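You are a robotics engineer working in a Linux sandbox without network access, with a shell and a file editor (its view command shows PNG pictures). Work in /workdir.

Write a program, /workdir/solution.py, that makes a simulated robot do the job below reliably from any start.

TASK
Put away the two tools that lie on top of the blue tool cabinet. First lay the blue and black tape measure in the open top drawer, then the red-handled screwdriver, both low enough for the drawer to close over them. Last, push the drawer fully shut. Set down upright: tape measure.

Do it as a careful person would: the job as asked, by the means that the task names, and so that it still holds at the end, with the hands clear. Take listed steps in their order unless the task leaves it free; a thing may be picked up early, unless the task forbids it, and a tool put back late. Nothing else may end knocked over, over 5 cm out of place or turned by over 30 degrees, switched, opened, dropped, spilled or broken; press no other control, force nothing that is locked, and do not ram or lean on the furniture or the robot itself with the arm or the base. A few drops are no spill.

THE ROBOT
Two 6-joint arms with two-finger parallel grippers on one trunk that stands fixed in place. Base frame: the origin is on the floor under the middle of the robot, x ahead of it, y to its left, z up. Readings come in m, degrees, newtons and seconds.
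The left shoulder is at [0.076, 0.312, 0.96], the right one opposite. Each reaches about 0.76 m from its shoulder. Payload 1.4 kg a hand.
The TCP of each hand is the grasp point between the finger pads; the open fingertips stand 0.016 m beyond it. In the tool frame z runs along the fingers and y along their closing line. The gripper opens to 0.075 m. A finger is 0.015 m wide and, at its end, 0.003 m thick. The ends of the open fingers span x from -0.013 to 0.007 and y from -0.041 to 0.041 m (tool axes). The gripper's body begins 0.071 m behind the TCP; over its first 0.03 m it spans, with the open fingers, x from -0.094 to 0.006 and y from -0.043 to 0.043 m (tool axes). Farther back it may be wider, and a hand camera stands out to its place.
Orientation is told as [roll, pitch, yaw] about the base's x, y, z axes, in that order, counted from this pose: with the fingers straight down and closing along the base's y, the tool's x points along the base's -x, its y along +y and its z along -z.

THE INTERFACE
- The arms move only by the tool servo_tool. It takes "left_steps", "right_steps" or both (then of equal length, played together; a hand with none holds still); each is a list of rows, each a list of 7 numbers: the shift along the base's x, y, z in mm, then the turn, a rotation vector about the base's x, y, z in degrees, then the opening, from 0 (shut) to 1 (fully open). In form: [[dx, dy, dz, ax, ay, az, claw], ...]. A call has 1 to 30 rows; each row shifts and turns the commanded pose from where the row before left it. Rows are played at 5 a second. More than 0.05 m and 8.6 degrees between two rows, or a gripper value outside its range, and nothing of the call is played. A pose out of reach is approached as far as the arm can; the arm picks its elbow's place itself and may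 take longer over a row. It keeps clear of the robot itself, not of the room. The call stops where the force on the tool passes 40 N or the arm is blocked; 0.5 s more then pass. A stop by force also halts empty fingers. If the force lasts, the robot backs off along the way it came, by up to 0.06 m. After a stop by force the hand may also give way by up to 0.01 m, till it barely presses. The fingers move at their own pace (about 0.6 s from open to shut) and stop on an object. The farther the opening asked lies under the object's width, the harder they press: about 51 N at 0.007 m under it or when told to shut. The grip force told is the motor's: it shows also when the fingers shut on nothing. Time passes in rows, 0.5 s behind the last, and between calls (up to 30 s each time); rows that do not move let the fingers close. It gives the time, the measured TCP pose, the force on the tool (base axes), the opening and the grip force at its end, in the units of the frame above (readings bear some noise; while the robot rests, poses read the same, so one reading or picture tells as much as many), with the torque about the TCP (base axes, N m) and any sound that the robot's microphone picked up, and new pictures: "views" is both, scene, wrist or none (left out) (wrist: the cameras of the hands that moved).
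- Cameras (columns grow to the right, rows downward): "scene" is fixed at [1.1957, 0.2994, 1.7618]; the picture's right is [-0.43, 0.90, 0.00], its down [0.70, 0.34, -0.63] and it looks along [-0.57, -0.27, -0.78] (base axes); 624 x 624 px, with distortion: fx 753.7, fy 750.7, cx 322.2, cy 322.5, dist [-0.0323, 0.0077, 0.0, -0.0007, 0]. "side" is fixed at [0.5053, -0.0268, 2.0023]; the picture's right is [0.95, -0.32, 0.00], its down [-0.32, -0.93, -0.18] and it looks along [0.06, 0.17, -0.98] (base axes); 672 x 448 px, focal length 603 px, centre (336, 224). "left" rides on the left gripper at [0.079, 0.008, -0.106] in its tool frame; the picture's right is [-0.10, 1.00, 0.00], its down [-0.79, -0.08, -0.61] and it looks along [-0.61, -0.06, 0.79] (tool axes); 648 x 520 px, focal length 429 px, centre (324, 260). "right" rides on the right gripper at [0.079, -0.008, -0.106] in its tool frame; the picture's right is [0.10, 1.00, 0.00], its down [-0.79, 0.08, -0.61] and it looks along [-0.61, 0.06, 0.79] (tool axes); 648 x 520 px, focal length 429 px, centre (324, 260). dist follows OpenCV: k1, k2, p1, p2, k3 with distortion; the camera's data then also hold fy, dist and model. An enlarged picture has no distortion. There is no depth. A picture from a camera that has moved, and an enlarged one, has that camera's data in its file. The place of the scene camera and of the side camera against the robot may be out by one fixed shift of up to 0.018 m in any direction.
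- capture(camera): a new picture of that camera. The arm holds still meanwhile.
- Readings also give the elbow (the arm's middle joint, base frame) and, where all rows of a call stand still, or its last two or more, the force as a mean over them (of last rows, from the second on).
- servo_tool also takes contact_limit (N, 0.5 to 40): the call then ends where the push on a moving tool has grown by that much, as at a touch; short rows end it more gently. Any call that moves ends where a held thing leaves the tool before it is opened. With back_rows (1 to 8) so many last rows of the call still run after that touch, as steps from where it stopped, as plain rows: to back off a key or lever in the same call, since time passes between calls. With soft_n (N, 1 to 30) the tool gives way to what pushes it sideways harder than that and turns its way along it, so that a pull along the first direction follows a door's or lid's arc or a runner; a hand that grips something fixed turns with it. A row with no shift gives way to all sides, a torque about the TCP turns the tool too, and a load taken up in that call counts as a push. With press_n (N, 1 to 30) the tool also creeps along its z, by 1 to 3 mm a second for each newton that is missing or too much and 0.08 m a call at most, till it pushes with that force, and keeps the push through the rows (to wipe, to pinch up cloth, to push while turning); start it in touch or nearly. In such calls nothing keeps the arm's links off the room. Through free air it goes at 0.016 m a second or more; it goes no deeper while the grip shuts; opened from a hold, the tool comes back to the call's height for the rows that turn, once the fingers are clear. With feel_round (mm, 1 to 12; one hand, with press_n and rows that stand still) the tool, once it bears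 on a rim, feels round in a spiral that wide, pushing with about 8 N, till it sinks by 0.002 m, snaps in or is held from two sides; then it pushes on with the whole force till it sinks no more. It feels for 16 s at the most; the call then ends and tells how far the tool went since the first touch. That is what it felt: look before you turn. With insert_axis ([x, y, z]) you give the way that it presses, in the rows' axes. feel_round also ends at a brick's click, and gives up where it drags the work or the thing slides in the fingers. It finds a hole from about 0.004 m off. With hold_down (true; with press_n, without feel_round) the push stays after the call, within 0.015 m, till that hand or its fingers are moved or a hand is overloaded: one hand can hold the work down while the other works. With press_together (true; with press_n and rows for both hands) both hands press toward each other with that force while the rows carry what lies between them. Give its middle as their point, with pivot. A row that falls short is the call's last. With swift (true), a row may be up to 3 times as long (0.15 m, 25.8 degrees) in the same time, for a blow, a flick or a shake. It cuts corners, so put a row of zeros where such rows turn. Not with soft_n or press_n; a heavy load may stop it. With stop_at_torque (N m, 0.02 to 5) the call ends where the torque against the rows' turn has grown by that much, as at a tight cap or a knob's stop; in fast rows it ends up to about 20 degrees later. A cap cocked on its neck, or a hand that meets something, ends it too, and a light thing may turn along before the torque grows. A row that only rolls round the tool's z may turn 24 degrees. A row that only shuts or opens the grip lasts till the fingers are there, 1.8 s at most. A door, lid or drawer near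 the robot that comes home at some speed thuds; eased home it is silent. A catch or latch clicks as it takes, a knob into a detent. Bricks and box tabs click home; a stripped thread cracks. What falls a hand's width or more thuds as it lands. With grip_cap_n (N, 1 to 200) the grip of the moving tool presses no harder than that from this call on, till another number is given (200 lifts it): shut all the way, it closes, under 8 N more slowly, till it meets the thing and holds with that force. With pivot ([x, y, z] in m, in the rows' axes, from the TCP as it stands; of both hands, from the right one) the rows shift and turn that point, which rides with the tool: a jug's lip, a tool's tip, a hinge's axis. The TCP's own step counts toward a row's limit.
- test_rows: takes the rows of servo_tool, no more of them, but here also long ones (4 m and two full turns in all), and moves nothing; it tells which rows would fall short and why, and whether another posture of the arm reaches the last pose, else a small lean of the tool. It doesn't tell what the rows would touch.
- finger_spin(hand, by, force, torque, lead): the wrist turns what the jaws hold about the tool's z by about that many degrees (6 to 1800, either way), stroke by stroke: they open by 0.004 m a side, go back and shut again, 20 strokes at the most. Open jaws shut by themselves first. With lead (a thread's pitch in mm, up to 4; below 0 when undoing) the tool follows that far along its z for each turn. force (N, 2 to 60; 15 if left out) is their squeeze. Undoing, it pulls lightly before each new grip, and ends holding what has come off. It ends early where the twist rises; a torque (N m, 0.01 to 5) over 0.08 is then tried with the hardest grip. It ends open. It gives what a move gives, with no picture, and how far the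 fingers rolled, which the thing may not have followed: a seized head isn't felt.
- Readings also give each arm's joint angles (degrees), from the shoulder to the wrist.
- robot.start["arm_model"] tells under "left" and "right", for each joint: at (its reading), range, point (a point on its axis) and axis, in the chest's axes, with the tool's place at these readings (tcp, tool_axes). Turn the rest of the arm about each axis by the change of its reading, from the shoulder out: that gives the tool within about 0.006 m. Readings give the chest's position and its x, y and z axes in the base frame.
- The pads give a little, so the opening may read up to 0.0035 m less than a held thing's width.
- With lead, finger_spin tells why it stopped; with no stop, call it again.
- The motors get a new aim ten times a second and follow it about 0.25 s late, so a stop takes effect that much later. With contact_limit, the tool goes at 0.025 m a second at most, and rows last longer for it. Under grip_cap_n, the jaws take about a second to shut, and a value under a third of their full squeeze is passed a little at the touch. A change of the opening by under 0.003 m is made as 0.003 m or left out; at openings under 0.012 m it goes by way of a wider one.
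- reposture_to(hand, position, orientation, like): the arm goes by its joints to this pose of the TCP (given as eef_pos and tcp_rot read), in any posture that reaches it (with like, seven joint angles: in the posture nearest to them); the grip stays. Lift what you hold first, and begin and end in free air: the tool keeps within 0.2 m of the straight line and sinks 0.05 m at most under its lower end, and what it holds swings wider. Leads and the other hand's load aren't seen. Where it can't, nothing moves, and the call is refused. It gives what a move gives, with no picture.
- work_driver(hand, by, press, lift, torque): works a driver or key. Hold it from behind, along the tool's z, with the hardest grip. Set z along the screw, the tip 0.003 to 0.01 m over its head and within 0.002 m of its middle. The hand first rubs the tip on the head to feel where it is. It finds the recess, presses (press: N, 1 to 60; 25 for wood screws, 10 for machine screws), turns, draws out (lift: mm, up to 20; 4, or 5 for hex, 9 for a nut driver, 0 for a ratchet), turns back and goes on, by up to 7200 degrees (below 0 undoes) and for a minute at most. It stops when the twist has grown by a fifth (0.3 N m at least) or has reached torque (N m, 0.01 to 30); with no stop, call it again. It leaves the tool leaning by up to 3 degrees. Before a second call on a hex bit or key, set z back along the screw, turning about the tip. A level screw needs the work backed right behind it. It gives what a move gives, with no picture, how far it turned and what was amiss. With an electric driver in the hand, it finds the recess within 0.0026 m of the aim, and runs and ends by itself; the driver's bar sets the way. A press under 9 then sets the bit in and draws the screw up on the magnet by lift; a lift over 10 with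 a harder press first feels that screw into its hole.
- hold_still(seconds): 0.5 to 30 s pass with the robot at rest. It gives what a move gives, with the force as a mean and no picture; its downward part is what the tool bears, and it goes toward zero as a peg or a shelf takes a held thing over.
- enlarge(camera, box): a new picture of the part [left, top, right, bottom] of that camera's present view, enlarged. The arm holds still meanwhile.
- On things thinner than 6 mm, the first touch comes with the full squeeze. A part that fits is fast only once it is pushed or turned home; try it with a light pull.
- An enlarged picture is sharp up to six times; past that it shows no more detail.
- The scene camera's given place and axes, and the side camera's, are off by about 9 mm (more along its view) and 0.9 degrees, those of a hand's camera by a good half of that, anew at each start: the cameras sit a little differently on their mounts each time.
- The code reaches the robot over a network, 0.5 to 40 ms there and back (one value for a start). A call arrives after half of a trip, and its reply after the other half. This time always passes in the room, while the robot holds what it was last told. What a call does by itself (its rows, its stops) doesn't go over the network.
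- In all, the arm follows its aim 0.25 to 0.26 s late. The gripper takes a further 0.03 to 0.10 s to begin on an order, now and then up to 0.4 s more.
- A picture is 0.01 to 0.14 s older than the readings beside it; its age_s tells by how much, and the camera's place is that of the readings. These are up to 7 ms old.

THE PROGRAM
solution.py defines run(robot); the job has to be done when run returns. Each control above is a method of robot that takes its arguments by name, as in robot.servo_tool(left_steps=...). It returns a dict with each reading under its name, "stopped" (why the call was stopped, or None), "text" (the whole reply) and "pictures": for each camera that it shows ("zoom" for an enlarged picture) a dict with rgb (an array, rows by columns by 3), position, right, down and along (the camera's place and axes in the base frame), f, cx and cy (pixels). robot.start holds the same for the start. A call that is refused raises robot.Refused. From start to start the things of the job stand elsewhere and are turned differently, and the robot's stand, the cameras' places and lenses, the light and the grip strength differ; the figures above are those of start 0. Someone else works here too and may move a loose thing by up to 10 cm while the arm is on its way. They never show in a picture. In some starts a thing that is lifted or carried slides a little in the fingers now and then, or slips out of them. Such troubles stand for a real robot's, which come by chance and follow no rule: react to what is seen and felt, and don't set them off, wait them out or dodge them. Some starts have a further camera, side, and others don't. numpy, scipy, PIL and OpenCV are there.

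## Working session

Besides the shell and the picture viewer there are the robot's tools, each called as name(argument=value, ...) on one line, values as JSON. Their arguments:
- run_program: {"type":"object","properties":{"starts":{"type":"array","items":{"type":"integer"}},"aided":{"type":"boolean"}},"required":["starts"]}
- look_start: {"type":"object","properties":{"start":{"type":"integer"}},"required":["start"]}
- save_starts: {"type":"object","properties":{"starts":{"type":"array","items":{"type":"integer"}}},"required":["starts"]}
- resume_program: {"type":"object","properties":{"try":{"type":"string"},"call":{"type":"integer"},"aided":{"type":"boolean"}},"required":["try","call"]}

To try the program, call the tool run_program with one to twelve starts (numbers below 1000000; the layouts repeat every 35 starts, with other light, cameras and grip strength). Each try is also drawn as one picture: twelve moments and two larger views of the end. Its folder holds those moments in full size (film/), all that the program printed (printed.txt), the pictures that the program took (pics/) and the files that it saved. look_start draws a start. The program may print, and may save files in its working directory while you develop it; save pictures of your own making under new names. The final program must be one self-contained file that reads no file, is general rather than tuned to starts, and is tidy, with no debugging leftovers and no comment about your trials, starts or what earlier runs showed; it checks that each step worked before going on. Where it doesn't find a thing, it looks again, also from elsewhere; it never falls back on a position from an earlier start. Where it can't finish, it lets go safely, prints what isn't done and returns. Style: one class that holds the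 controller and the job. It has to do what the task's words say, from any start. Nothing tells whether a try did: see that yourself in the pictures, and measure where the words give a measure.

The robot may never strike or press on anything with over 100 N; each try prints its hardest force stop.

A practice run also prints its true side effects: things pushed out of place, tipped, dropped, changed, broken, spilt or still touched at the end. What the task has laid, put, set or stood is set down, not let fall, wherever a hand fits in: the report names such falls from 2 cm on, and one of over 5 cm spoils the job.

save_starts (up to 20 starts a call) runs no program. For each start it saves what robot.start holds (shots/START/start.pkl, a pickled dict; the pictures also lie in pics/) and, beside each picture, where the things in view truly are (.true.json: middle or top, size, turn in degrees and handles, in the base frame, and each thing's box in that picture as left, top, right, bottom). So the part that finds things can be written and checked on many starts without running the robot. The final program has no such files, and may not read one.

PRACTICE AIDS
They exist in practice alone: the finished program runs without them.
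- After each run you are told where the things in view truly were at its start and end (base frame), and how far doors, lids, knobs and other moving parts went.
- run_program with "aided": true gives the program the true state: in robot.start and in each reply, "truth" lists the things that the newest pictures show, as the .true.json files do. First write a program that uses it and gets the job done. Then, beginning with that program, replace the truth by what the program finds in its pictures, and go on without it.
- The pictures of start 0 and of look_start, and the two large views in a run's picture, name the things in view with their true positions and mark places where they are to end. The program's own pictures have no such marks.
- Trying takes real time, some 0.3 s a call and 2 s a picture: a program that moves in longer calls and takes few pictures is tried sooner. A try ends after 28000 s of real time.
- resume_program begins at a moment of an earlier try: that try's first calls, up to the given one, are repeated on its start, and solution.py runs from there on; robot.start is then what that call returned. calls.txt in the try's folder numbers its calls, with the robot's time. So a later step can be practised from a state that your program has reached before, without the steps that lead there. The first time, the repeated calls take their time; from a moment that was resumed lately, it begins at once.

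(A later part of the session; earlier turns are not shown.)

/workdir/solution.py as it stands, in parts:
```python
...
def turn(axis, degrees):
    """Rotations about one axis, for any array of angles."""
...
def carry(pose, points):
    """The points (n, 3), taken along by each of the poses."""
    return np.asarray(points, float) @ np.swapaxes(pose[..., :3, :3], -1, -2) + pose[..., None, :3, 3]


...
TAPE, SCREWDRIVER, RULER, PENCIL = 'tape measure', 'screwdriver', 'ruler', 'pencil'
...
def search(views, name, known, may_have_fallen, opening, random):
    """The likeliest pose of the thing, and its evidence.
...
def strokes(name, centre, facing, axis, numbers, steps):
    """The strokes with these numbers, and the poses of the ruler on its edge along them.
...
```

run_program(starts=[49,51,52,54,55,209])

```text
start 49: the program ran to its end; ended at 323 s after 264 calls; force stops 0; side effects: none; picture: runs/041_start49/film.png
truly, at the start (base frame, m): tape measure middle [0.57, 0.16, 0.993], turned 45.0 degrees; top tool cabinet drawer inside top [0.602, -0.105, 0.852], turned -45.0 degrees; cross screwdriver middle [0.757, -0.021, 0.975], turned -48.0 degrees; top tool cabinet drawer middle [0.538, -0.169, 0.872], slid to 0.3 (shut 0.0, open 0.375); pencil middle [0.383, -0.11, 0.856], turned -45.0 degrees; hex key middle [0.552, 0.091, 0.855], turned -40.0 degrees; ruler middle [0.519, -0.083, 0.854], turned -29.0 degrees
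truly, at the end (base frame, m): tape measure middle [0.671, 0.26, 0.886], turned -44.0 degrees; cross screwdriver middle [0.701, 0.097, 0.864], turned -29.0 degrees; top tool cabinet drawer middle [0.75, 0.043, 0.872], slid to -0.0 (shut 0.0, open 0.375); pencil middle [0.596, 0.104, 0.856], turned -45.0 degrees; ruler middle [0.734, 0.131, 0.854], turned -29.0 degrees; second tool cabinet drawer middle [0.75, 0.043, 0.779], slid to 0.0 (shut 0.0, open 0.375); hex key middle [0.765, 0.303, 0.855], turned -40.0 degrees
truly, parts that move: top tool cabinet drawer slides from 0 (shut) to 375 (open) mm: 300 at the start, -0 to 300 on the way, -0 at the end; second tool cabinet drawer slides from 0 (shut) to 375 (open) mm: 0 at the start, 0 to 0 on the way, 0 at the end; third tool cabinet drawer slides from 0 (shut) to 375 (open) mm: 0 at the start, 0 to 0 on the way, 0 at the end; fourth tool cabinet drawer slides from 0 (shut) to 375 (open) mm: 0 at the start, 0 to 0 on the way, 0 at the end
Both tools are in the drawer, and it is shut.

start 51: the program ran to its end; ended at 284 s after 244 calls; force stops 0; side effects: none; picture: runs/041_start51/film.png
truly, at the start (base frame, m): tape measure middle [0.346, 0.722, 0.993], turned -7.0 degrees; top tool cabinet drawer inside top [0.6, 0.351, 0.852], turned 0.0 degrees; cross screwdriver middle [0.658, 0.7, 0.975], turned -43.0 degrees; top tool cabinet drawer middle [0.6, 0.261, 0.872], slid to 0.3 (shut 0.0, open 0.375); pencil middle [0.448, 0.193, 0.856], turned 0.0 degrees; ruler middle [0.526, 0.308, 0.854], turned 16.0 degrees; hex key middle [0.426, 0.455, 0.855], turned 5.0 degrees; second tool cabinet drawer middle [0.6, 0.561, 0.779], slid to 0.0 (shut 0.0, open 0.375); third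 tool cabinet drawer middle [0.6, 0.561, 0.685], slid to 0.0 (shut 0.0, open 0.375); fourth tool cabinet drawer middle [0.6, 0.561, 0.592], slid to 0.0 (shut 0.0, open 0.375)
truly, at the end (base frame, m): tape measure middle [0.636, 0.521, 0.886], turned -21.0 degrees; cross screwdriver middle [0.563, 0.648, 0.864], turned 1.0 degrees; top tool cabinet drawer middle [0.6, 0.561, 0.872], slid to 0.0 (shut 0.0, open 0.375); pencil middle [0.448, 0.495, 0.856], turned 0.0 degrees; ruler middle [0.53, 0.608, 0.854], turned 16.0 degrees; second tool cabinet drawer middle [0.6, 0.561, 0.779], slid to 0.0 (shut 0.0, open 0.375); third tool cabinet drawer middle [0.6, 0.561, 0.685], slid to 0.0 (shut 0.0, open 0.375)
truly, parts that move: top tool cabinet drawer slides from 0 (shut) to 375 (open) mm: 300 at the start, -0 to 300 on the way, 0 at the end; second tool cabinet drawer slides from 0 (shut) to 375 (open) mm: 0 at the start, 0 to 0 on the way, 0 at the end; third tool cabinet drawer slides from 0 (shut) to 375 (open) mm: 0 at the start, 0 to 0 on the way, 0 at the end; fourth tool cabinet drawer slides from 0 (shut) to 375 (open) mm: 0 at the start, 0 to 0 on the way, 0 at the end
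Both tools are in the drawer, and it is shut.

start 52: the program ran to its end; ended at 577 s after 486 calls; force stops 0; side effects: none; picture: runs/041_start52/film.png
truly, at the start (base frame, m): tape measure middle [0.817, 0.306, 0.993], turned -131.0 degrees; top tool cabinet drawer inside top [0.672, 0.036, 0.852], turned -45.0 degrees; cross screwdriver middle [0.918, 0.112, 0.975], turned -43.0 degrees; top tool cabinet drawer middle [0.609, -0.027, 0.872], slid to 0.3 (shut 0.0, open 0.375); pencil middle [0.454, 0.032, 0.856], turned -45.0 degrees; ruler middle [0.59, 0.058, 0.854], turned -29.0 degrees
truly, at the end (base frame, m): tape measure middle [0.792, 0.161, 0.886], turned 135.0 degrees; cross screwdriver middle [0.743, 0.358, 0.86], turned -16.0 degrees; top tool cabinet drawer middle [0.821, 0.185, 0.872], slid to -0.0 (shut 0.0, open 0.375); pencil middle [0.666, 0.244, 0.856], turned -45.0 degrees; ruler middle [0.81, 0.265, 0.854], turned -29.0 degrees; second tool cabinet drawer middle [0.821, 0.185, 0.779], slid to 0.0 (shut 0.0, open 0.375); third tool cabinet drawer middle [0.821, 0.185, 0.685], slid to 0.0 (shut 0.0, open 0.375); hex key middle [0.836, 0.445, 0.855], turned -40.0 degrees
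truly, parts that move: top tool cabinet drawer slides from 0 (shut) to 375 (open) mm: 300 at the start, -0 to 300 on the way, -0 at the end; second tool cabinet drawer slides from 0 (shut) to 375 (open) mm: 0 at the start, 0 to 0 on the way, 0 at the end; third tool cabinet drawer slides from 0 (shut) to 375 (open) mm: 0 at the start, 0 to 0 on the way, 0 at the end; fourth tool cabinet drawer slides from 0 (shut) to 375 (open) mm: 0 at the start, 0 to 0 on the way, 0 at the end
Trying again, as the ruler has slipped out of the fingers.
Trying again, as the screwdriver has slipped out of the fingers.
Trying again, as the screwdriver has slipped out of the fingers.
Both tools are in the drawer, and it is shut.

start 54: the program ran to its end; ended at 304 s after 249 calls; force stops 0; side effects: none; picture: runs/041_start54/film.png
truly, at the start (base frame, m): tape measure middle [0.657, 0.226, 0.993], turned -20.0 degrees; top tool cabinet drawer inside top [0.602, -0.105, 0.852], turned -45.0 degrees; cross screwdriver middle [0.77, 0.139, 0.975], turned -109.0 degrees; top tool cabinet drawer middle [0.538, -0.169, 0.872], slid to 0.3 (shut 0.0, open 0.375); pencil middle [0.383, -0.11, 0.856], turned -45.0 degrees; hex key middle [0.552, 0.091, 0.855], turned -40.0 degrees; ruler middle [0.519, -0.083, 0.854], turned -29.0 degrees
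truly, at the end (base frame, m): tape measure middle [0.703, 0.059, 0.886], turned -54.0 degrees; cross screwdriver middle [0.702, 0.2, 0.864], turned -49.0 degrees; top tool cabinet drawer middle [0.75, 0.043, 0.872], slid to -0.0 (shut 0.0, open 0.375); pencil middle [0.596, 0.103, 0.856], turned -45.0 degrees; ruler middle [0.737, 0.125, 0.854], turned -32.0 degrees; second tool cabinet drawer middle [0.75, 0.043, 0.779], slid to 0.0 (shut 0.0, open 0.375); hex key middle [0.765, 0.303, 0.855], turned -40.0 degrees
truly, parts that move: top tool cabinet drawer slides from 0 (shut) to 375 (open) mm: 300 at the start, -0 to 300 on the way, -0 at the end; third tool cabinet drawer slides from 0 (shut) to 375 (open) mm: 0 at the start, 0 to 0 on the way, 0 at the end; fourth tool cabinet drawer slides from 0 (shut) to 375 (open) mm: 0 at the start, 0 to 0 on the way, 0 at the end; second tool cabinet drawer slides from 0 (shut) to 375 (open) mm: 0 at the start, 0 to 0 on the way, 0 at the end
Both tools are in the drawer, and it is shut.

start 55: the program ran to its end; ended at 334 s after 267 calls; force stops 0; side effects: none; picture: runs/041_start55/film.png
truly, at the start (base frame, m): tape measure middle [0.58, 0.385, 0.993], turned 0.0 degrees; top tool cabinet drawer inside top [0.65, 0.101, 0.852], turned 0.0 degrees; cross screwdriver middle [0.744, 0.368, 0.975], turned -35.0 degrees; top tool cabinet drawer middle [0.65, 0.011, 0.872], slid to 0.3 (shut 0.0, open 0.375); pencil middle [0.498, -0.057, 0.856], turned 0.0 degrees; ruler middle [0.576, 0.058, 0.854], turned 16.0 degrees; hex key middle [0.476, 0.205, 0.855], turned 5.0 degrees
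truly, at the end (base frame, m): tape measure middle [0.428, 0.402, 0.886], turned 0.0 degrees; cross screwdriver middle [0.494, 0.303, 0.868], turned 11.0 degrees; top tool cabinet drawer middle [0.65, 0.311, 0.872], slid to -0.0 (shut 0.0, open 0.375); pencil middle [0.498, 0.245, 0.856], turned 0.0 degrees; ruler middle [0.575, 0.354, 0.854], turned 16.0 degrees; second tool cabinet drawer middle [0.65, 0.311, 0.779], slid to 0.0 (shut 0.0, open 0.375); hex key middle [0.476, 0.505, 0.855], turned 5.0 degrees
truly, parts that move: top tool cabinet drawer slides from 0 (shut) to 375 (open) mm: 300 at the start, 0 to 300.1 on the way, -0 at the end; second tool cabinet drawer slides from 0 (shut) to 375 (open) mm: 0 at the start, 0 to 0 on the way, 0 at the end; third tool cabinet drawer slides from 0 (shut) to 375 (open) mm: 0 at the start, 0 to 0 on the way, 0 at the end; fourth tool cabinet drawer slides from 0 (shut) to 375 (open) mm: 0 at the start, 0 to 0 on the way, 0 at the end
Trying again, as the screwdriver has slipped out of the fingers.
Both tools are in the drawer, and it is shut.

start 209: the program ran to its end; ended at 705 s after 584 calls; force stops 0; side effects: none; picture: runs/041_start209/film.png
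truly, at the start (base frame, m): tape measure middle [0.76, -0.022, 0.993], turned 36.0 degrees; top tool cabinet drawer inside top [0.672, 0.176, 0.852], turned -135.0 degrees; cross screwdriver middle [0.721, 0.03, 0.975], turned -142.0 degrees; top tool cabinet drawer middle [0.609, 0.24, 0.872], slid to 0.3 (shut 0.0, open 0.375); pencil middle [0.668, 0.395, 0.856], turned -135.0 degrees; ruler middle [0.695, 0.259, 0.854], turned -119.0 degrees
truly, at the end (base frame, m): tape measure middle [0.639, -0.092, 0.886], turned 47.0 degrees; cross screwdriver middle [0.737, -0.12, 0.867], turned 45.0 degrees; top tool cabinet drawer middle [0.821, 0.027, 0.872], slid to -0.0 (shut 0.0, open 0.375); second tool cabinet drawer middle [0.821, 0.027, 0.779], slid to 0.0 (shut 0.0, open 0.375); ruler middle [0.882, 0.014, 0.854], turned -124.0 degrees; pencil middle [0.882, 0.181, 0.856], turned -135.0 degrees
truly, parts that move: top tool cabinet drawer slides from 0 (shut) to 375 (open) mm: 300 at the start, -0 to 300.2 on the way, -0 at the end; fourth tool cabinet drawer slides from 0 (shut) to 375 (open) mm: 0 at the start, 0 to 0 on the way, 0 at the end; second tool cabinet drawer slides from 0 (shut) to 375 (open) mm: 0 at the start, 0 to 0 on the way, 0 at the end
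Both tools are in the drawer, and it is shut.
```

```bash
cd /workdir && python3 - <<'E'
exec(open('solution.py').read())
for angle in (25,-25):
    numbers=np.array([[angle,0.02,0,0.1,10,5,12.]])
    rulers=strokes(SCREWDRIVER,0.1+0.2j,1+0j,-0.2-0.5j,numbers,4)[1][0]
    dip=turn(Z,-2*3*np.sign(rulers[0][Z,Y]))
    print(angle,[(1000*(carry(rulers[0]@dip,[(x,0,0)])-carry(rulers[0],[(x,0,0)]))[0]).round(1) for x in (0.156,-0.14)])
E
cmp solution.py /tmp/final_v3.py && echo same
```

```text
25 [array([ -3.3,  -2.3, -15.8]), array([ 3. ,  2.1, 14.2])]
-25 [array([  0.6,  -4. , -15.8]), array([-0.5,  3.6, 14.2])]
same
```

run_program(starts=[1050,1052,1059,1061,1074,1081])

```text
start 1050: the program ran to its end; ended at 488 s after 392 calls; force stops 0; side effects: none; picture: runs/042_start1050/film.png
truly, at the start (base frame, m): tape measure middle [0.545, 0.239, 0.993], turned 145.0 degrees; top tool cabinet drawer inside top [0.65, 0.051, 0.852], turned 0.0 degrees; cross screwdriver middle [0.82, 0.252, 0.975], turned -18.0 degrees; top tool cabinet drawer middle [0.65, -0.039, 0.872], slid to 0.3 (shut 0.0, open 0.375); pencil middle [0.498, -0.107, 0.856], turned 0.0 degrees; ruler middle [0.576, 0.008, 0.854], turned 16.0 degrees; hex key middle [0.476, 0.155, 0.855], turned 5.0 degrees
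truly, at the end (base frame, m): tape measure middle [0.518, 0.368, 0.886], turned -179.0 degrees; cross screwdriver middle [0.474, 0.31, 0.867], turned -20.0 degrees; top tool cabinet drawer middle [0.65, 0.261, 0.872], slid to -0.0 (shut 0.0, open 0.375); pencil middle [0.498, 0.195, 0.856], turned 0.0 degrees; ruler middle [0.583, 0.308, 0.854], turned 14.0 degrees; hex key middle [0.476, 0.455, 0.855], turned 5.0 degrees; second tool cabinet drawer middle [0.65, 0.261, 0.779], slid to 0.0 (shut 0.0, open 0.375); third tool cabinet drawer middle [0.65, 0.261, 0.685], slid to 0.0 (shut 0.0, open 0.375)
truly, parts that move: top tool cabinet drawer slides from 0 (shut) to 375 (open) mm: 300 at the start, -0 to 300.6 on the way, -0 at the end; second tool cabinet drawer slides from 0 (shut) to 375 (open) mm: 0 at the start, 0 to 0 on the way, 0 at the end; third tool cabinet drawer slides from 0 (shut) to 375 (open) mm: 0 at the start, 0 to 0 on the way, 0 at the end
Trying again, as the ruler has slipped out of the fingers.
Trying again, as the ruler has slipped out of the fingers.
Both tools are in the drawer, and it is shut.

start 1052: the program ran to its end; ended at 291 s after 239 calls; force stops 0; side effects: none; picture: runs/042_start1052/film.png
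truly, at the start (base frame, m): tape measure middle [0.694, -0.645, 0.993], turned -19.0 degrees; top tool cabinet drawer inside top [0.6, -0.351, 0.852], turned -180.0 degrees; cross screwdriver middle [0.445, -0.637, 0.975], turned 91.0 degrees; top tool cabinet drawer middle [0.6, -0.261, 0.872], slid to 0.3 (shut 0.0, open 0.375); ruler middle [0.674, -0.308, 0.854], turned -164.0 degrees; second tool cabinet drawer middle [0.6, -0.561, 0.779], slid to 0.0 (shut 0.0, open 0.375); pencil middle [0.752, -0.193, 0.856], turned -180.0 degrees; third tool cabinet drawer middle [0.6, -0.561, 0.685], slid to 0.0 (shut 0.0, open 0.375); hex key middle [0.774, -0.455, 0.855], turned -175.0 degrees; fourth tool cabinet drawer middle [0.6, -0.561, 0.592], slid to 0.0 (shut 0.0, open 0.375)
truly, at the end (base frame, m): tape measure middle [0.57, -0.505, 0.886], turned 42.0 degrees; cross screwdriver middle [0.467, -0.626, 0.867], turned -161.0 degrees; top tool cabinet drawer middle [0.6, -0.561, 0.872], slid to 0.0 (shut 0.0, open 0.375); pencil middle [0.752, -0.495, 0.856], turned -180.0 degrees; second tool cabinet drawer middle [0.6, -0.561, 0.779], slid to 0.0 (shut 0.0, open 0.375); ruler middle [0.674, -0.613, 0.854], turned -164.0 degrees; third tool cabinet drawer middle [0.6, -0.561, 0.685], slid to 0.0 (shut 0.0, open 0.375)
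truly, parts that move: top tool cabinet drawer slides from 0 (shut) to 375 (open) mm: 300 at the start, -0 to 300 on the way, 0 at the end; second tool cabinet drawer slides from 0 (shut) to 375 (open) mm: 0 at the start, 0 to 0 on the way, 0 at the end; third tool cabinet drawer slides from 0 (shut) to 375 (open) mm: 0 at the start, 0 to 0 on the way, 0 at the end; fourth tool cabinet drawer slides from 0 (shut) to 375 (open) mm: 0 at the start, 0 to 0 on the way, 0 at the end
Both tools are in the drawer, and it is shut.

start 1059: the program ran to its end; ended at 333 s after 264 calls; force stops 0; side effects: none; picture: runs/042_start1059/film.png
truly, at the start (base frame, m): tape measure middle [0.493, 0.234, 0.993], turned -159.0 degrees; top tool cabinet drawer inside top [0.65, 0.101, 0.852], turned 0.0 degrees; cross screwdriver middle [0.835, 0.33, 0.975], turned 108.0 degrees; top tool cabinet drawer middle [0.65, 0.011, 0.872], slid to 0.3 (shut 0.0, open 0.375); pencil middle [0.498, -0.057, 0.856], turned 0.0 degrees; ruler middle [0.576, 0.058, 0.854], turned 16.0 degrees; hex key middle [0.476, 0.205, 0.855], turned 5.0 degrees
truly, at the end (base frame, m): tape measure middle [0.461, 0.405, 0.886], turned 179.0 degrees; cross screwdriver middle [0.609, 0.3, 0.867], turned -1.0 degrees; top tool cabinet drawer middle [0.65, 0.311, 0.872], slid to -0.0 (shut 0.0, open 0.375); pencil middle [0.498, 0.245, 0.856], turned 0.0 degrees; hex key middle [0.476, 0.505, 0.855], turned 5.0 degrees; ruler middle [0.578, 0.36, 0.854], turned 15.0 degrees
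truly, parts that move: top tool cabinet drawer slides from 0 (shut) to 375 (open) mm: 300 at the start, -0 to 300.1 on the way, -0 at the end; fourth tool cabinet drawer slides from 0 (shut) to 375 (open) mm: 0 at the start, 0 to 0 on the way, 0 at the end; second tool cabinet drawer slides from 0 (shut) to 375 (open) mm: 0 at the start, 0 to 0 on the way, 0 at the end
Both tools are in the drawer, and it is shut.

start 1061: the program ran to its end; ended at 647 s after 527 calls; force stops 0; side effects: none; picture: runs/042_start1061/film.png
truly, at the start (base frame, m): tape measure middle [0.809, 0.25, 0.993], turned 119.0 degrees; top tool cabinet drawer inside top [0.672, 0.036, 0.852], turned -45.0 degrees; cross screwdriver middle [0.967, 0.047, 0.975], turned -103.0 degrees; top tool cabinet drawer middle [0.609, -0.027, 0.872], slid to 0.3 (shut 0.0, open 0.375); pencil middle [0.454, 0.032, 0.856], turned -45.0 degrees; hex key middle [0.623, 0.232, 0.855], turned -40.0 degrees; ruler middle [0.59, 0.058, 0.854], turned -29.0 degrees
truly, at the end (base frame, m): tape measure middle [0.733, 0.415, 0.886], turned -37.0 degrees; cross screwdriver middle [0.82, 0.212, 0.867], turned -41.0 degrees; top tool cabinet drawer middle [0.821, 0.185, 0.872], slid to -0.0 (shut 0.0, open 0.375); pencil middle [0.667, 0.245, 0.856], turned -45.0 degrees; ruler middle [0.819, 0.282, 0.854], turned -29.0 degrees; second tool cabinet drawer middle [0.821, 0.185, 0.779], slid to 0.0 (shut 0.0, open 0.375); third tool cabinet drawer middle [0.821, 0.185, 0.685], slid to 0.0 (shut 0.0, open 0.375); hex key middle [0.836, 0.445, 0.855], turned -40.0 degrees
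truly, parts that move: top tool cabinet drawer slides from 0 (shut) to 375 (open) mm: 300 at the start, -0 to 300 on the way, -0 at the end; second tool cabinet drawer slides from 0 (shut) to 375 (open) mm: 0 at the start, 0 to 0 on the way, 0 at the end; third tool cabinet drawer slides from 0 (shut) to 375 (open) mm: 0 at the start, 0 to 0 on the way, 0 at the end; fourth tool cabinet drawer slides from 0 (shut) to 375 (open) mm: 0 at the start, 0 to 0 on the way, 0 at the end
Both tools are in the drawer, and it is shut.

start 1074: the program ran to its end; ended at 331 s after 247 calls; force stops 0; side effects: none; picture: runs/042_start1074/film.png
truly, at the start (base frame, m): tape measure middle [0.462, 0.271, 0.993], turned -89.0 degrees; top tool cabinet drawer inside top [0.65, 0.101, 0.852], turned 0.0 degrees; cross screwdriver middle [0.62, 0.376, 0.975], turned -54.0 degrees; top tool cabinet drawer middle [0.65, 0.011, 0.872], slid to 0.3 (shut 0.0, open 0.375); pencil middle [0.498, -0.057, 0.856], turned 0.0 degrees; ruler middle [0.576, 0.058, 0.854], turned 16.0 degrees; hex key middle [0.476, 0.205, 0.855], turned 5.0 degrees
truly, at the end (base frame, m): tape measure middle [0.5, 0.409, 0.886], turned -179.0 degrees; cross screwdriver middle [0.49, 0.29, 0.867], turned 2.0 degrees; top tool cabinet drawer middle [0.65, 0.311, 0.872], slid to -0.0 (shut 0.0, open 0.375); pencil middle [0.498, 0.245, 0.856], turned 0.0 degrees; ruler middle [0.581, 0.36, 0.854], turned 10.0 degrees; second tool cabinet drawer middle [0.65, 0.311, 0.779], slid to 0.0 (shut 0.0, open 0.375); third tool cabinet drawer middle [0.65, 0.311, 0.685], slid to 0.0 (shut 0.0, open 0.375)
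truly, parts that move: top tool cabinet drawer slides from 0 (shut) to 375 (open) mm: 300 at the start, -0 to 300.1 on the way, -0 at the end; second tool cabinet drawer slides from 0 (shut) to 375 (open) mm: 0 at the start, 0 to 0 on the way, 0 at the end; third tool cabinet drawer slides from 0 (shut) to 375 (open) mm: 0 at the start, 0 to 0 on the way, 0 at the end; fourth tool cabinet drawer slides from 0 (shut) to 375 (open) mm: 0 at the start, 0 to 0 on the way, 0 at the end
Both tools are in the drawer, and it is shut.

start 1081: the program ran to its end; ended at 346 s after 266 calls; force stops 0; side effects: none; picture: runs/042_start1081/film.png
truly, at the start (base frame, m): tape measure middle [0.65, 0.27, 0.993], turned -47.0 degrees; top tool cabinet drawer inside top [0.7, 0.051, 0.852], turned 0.0 degrees; cross screwdriver middle [0.835, 0.295, 0.975], turned -42.0 degrees; top tool cabinet drawer middle [0.7, -0.039, 0.872], slid to 0.3 (shut 0.0, open 0.375); pencil middle [0.548, -0.107, 0.856], turned 0.0 degrees; ruler middle [0.626, 0.008, 0.854], turned 16.0 degrees
truly, at the end (base frame, m): tape measure middle [0.566, 0.237, 0.886], turned -23.0 degrees; cross screwdriver middle [0.553, 0.335, 0.868], turned -6.0 degrees; top tool cabinet drawer middle [0.7, 0.261, 0.872], slid to -0.0 (shut 0.0, open 0.375); pencil middle [0.548, 0.194, 0.856], turned 0.0 degrees; hex key middle [0.526, 0.456, 0.855], turned 5.0 degrees; ruler middle [0.624, 0.316, 0.854], turned 12.0 degrees; second tool cabinet drawer middle [0.7, 0.261, 0.779], slid to 0.0 (shut 0.0, open 0.375); third tool cabinet drawer middle [0.7, 0.261, 0.685], slid to 0.0 (shut 0.0, open 0.375)
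truly, parts that move: top tool cabinet drawer slides from 0 (shut) to 375 (open) mm: 300 at the start, -0 to 300.1 on the way, -0 at the end; second tool cabinet drawer slides from 0 (shut) to 375 (open) mm: 0 at the start, 0 to 0 on the way, 0 at the end; third tool cabinet drawer slides from 0 (shut) to 375 (open) mm: 0 at the start, 0 to 0 on the way, 0 at the end; fourth tool cabinet drawer slides from 0 (shut) to 375 (open) mm: 0 at the start, 0 to 0 on the way, 0 at the end
Both tools are in the drawer, and it is shut.
```

View /workdir/runs/041_start52/film.png

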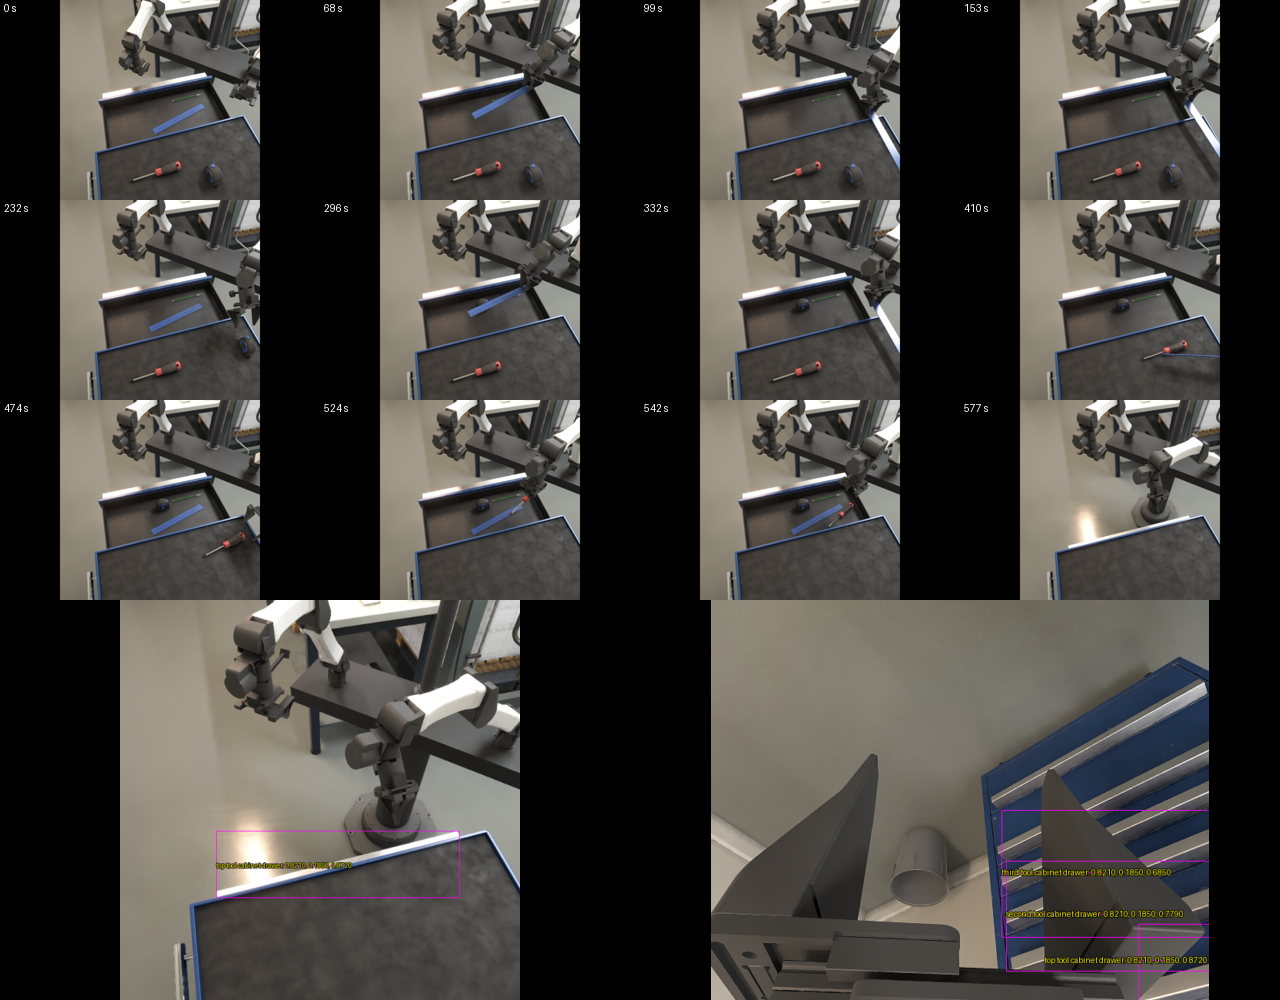

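```bash
cd /workdir && cmp solution.py /tmp/final_v3.py && echo same && python3 - <<'E'
import ast,re,collections
src=open('solution.py').read(); tree=ast.parse(src)
names=collections.Counter(re.findall(r'[A-Za-z_]\w*',src))
defs=[n.name for n in ast.walk(tree) if isinstance(n,(ast.FunctionDef,ast.ClassDef))]
tops=[t.id for n in tree.body if isinstance(n,ast.Assign) for x in n.targets for t in ast.walk(x) if isinstance(t,ast.Name)]
imps=[(a.asname or a.name) for n in tree.body if isinstance(n,(ast.Import,ast.ImportFrom)) for a in n.names]
print('unused',[n for n in defs+tops+imps if names[n]<2]); print('classes',[n.name for n in tree.body if isinstance(n,ast.ClassDef)])
for f in ast.walk(tree):
    if isinstance(f,ast.FunctionDef):
        st={n.id for n in ast.walk(f) if isinstance(n,ast.Name) and isinstance(n.ctx,ast.Store)}; ld={n.id for n in ast.walk(f) if isinstance(n,ast.Name) and isinstance(n.ctx,ast.Load)}
        if st-ld-{'_'}: print('unused local',f.name,st-ld-{'_'})
print([l.strip() for l in src.split('\n') if re.search(r'\bopen\(|pickle|truth|\.json|imwrite|trial|debug|TODO|start \d',l)])
print([l.strip()[:90] for l in src.split('\n') if 'print(' in l])
E
sed -n 1,32p solution.py
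```

```text
same
unused ['run', '__init__']
classes ['Setback', 'Job']
['trials = best[:, None] + steps', 'ratings = rate(trials.reshape(-1, len(spread))).reshape(len(best), -1)', 'best = trials[order, ratings.argmax(1)[order]]', 'def errors(trial, reach):', "misses = edge_errors(view, view['edges'], advance(expected, trial[:6])) + trial[6]", 'return np.r_[0.4 * softened(misses, max(0.8, reach / 3)), trial / scale]']
["print(f'Trying again, as {setback}.')", "print('Both tools are in the drawer, and it is shut.')", 'print(f"Stopped, as {reason}. Not done: {\', \'.join(to_do)}.")', "print('The ruler is not back in its place.')", "print(f'The {name} has fallen and could not be set down again.')"]
"""Put the tape measure and the screwdriver away in the tool cabinet, then shut its drawer.

Lengths are in metres and angles in degrees; poses are 4 x 4 matrices. Things, cameras and plans
live in the cabinet's frame: its origin is on the floor under the middle of the cabinet's front,
x runs along the front and y into the cabinet.

A thing that lies too far away to be grasped is first drawn nearer with the ruler from the drawer,
and the ruler is laid back where it was.
"""
from contextlib import suppress

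import cv2
import numpy as np
from scipy.optimize import least_squares
from scipy.sparse.csgraph import shortest_path
from scipy.spatial.transform import Rotation

# ---------------------------------------------------------------- poses

X, Y, Z = 0, 1, 2


def turn(axis, degrees):
    """Rotations about one axis, for any array of angles."""
    angle = np.radians(np.asarray(degrees, float))
    pose = np.tile(np.eye(4), angle.shape + (1, 1))
    i, j = (axis + 1) % 3, (axis + 2) % 3
    pose[..., i, i] = pose[..., j, j] = np.cos(angle)
    pose[..., j, i] = np.sin(angle)
    pose[..., i, j] = -np.sin(angle)
    return pose
```

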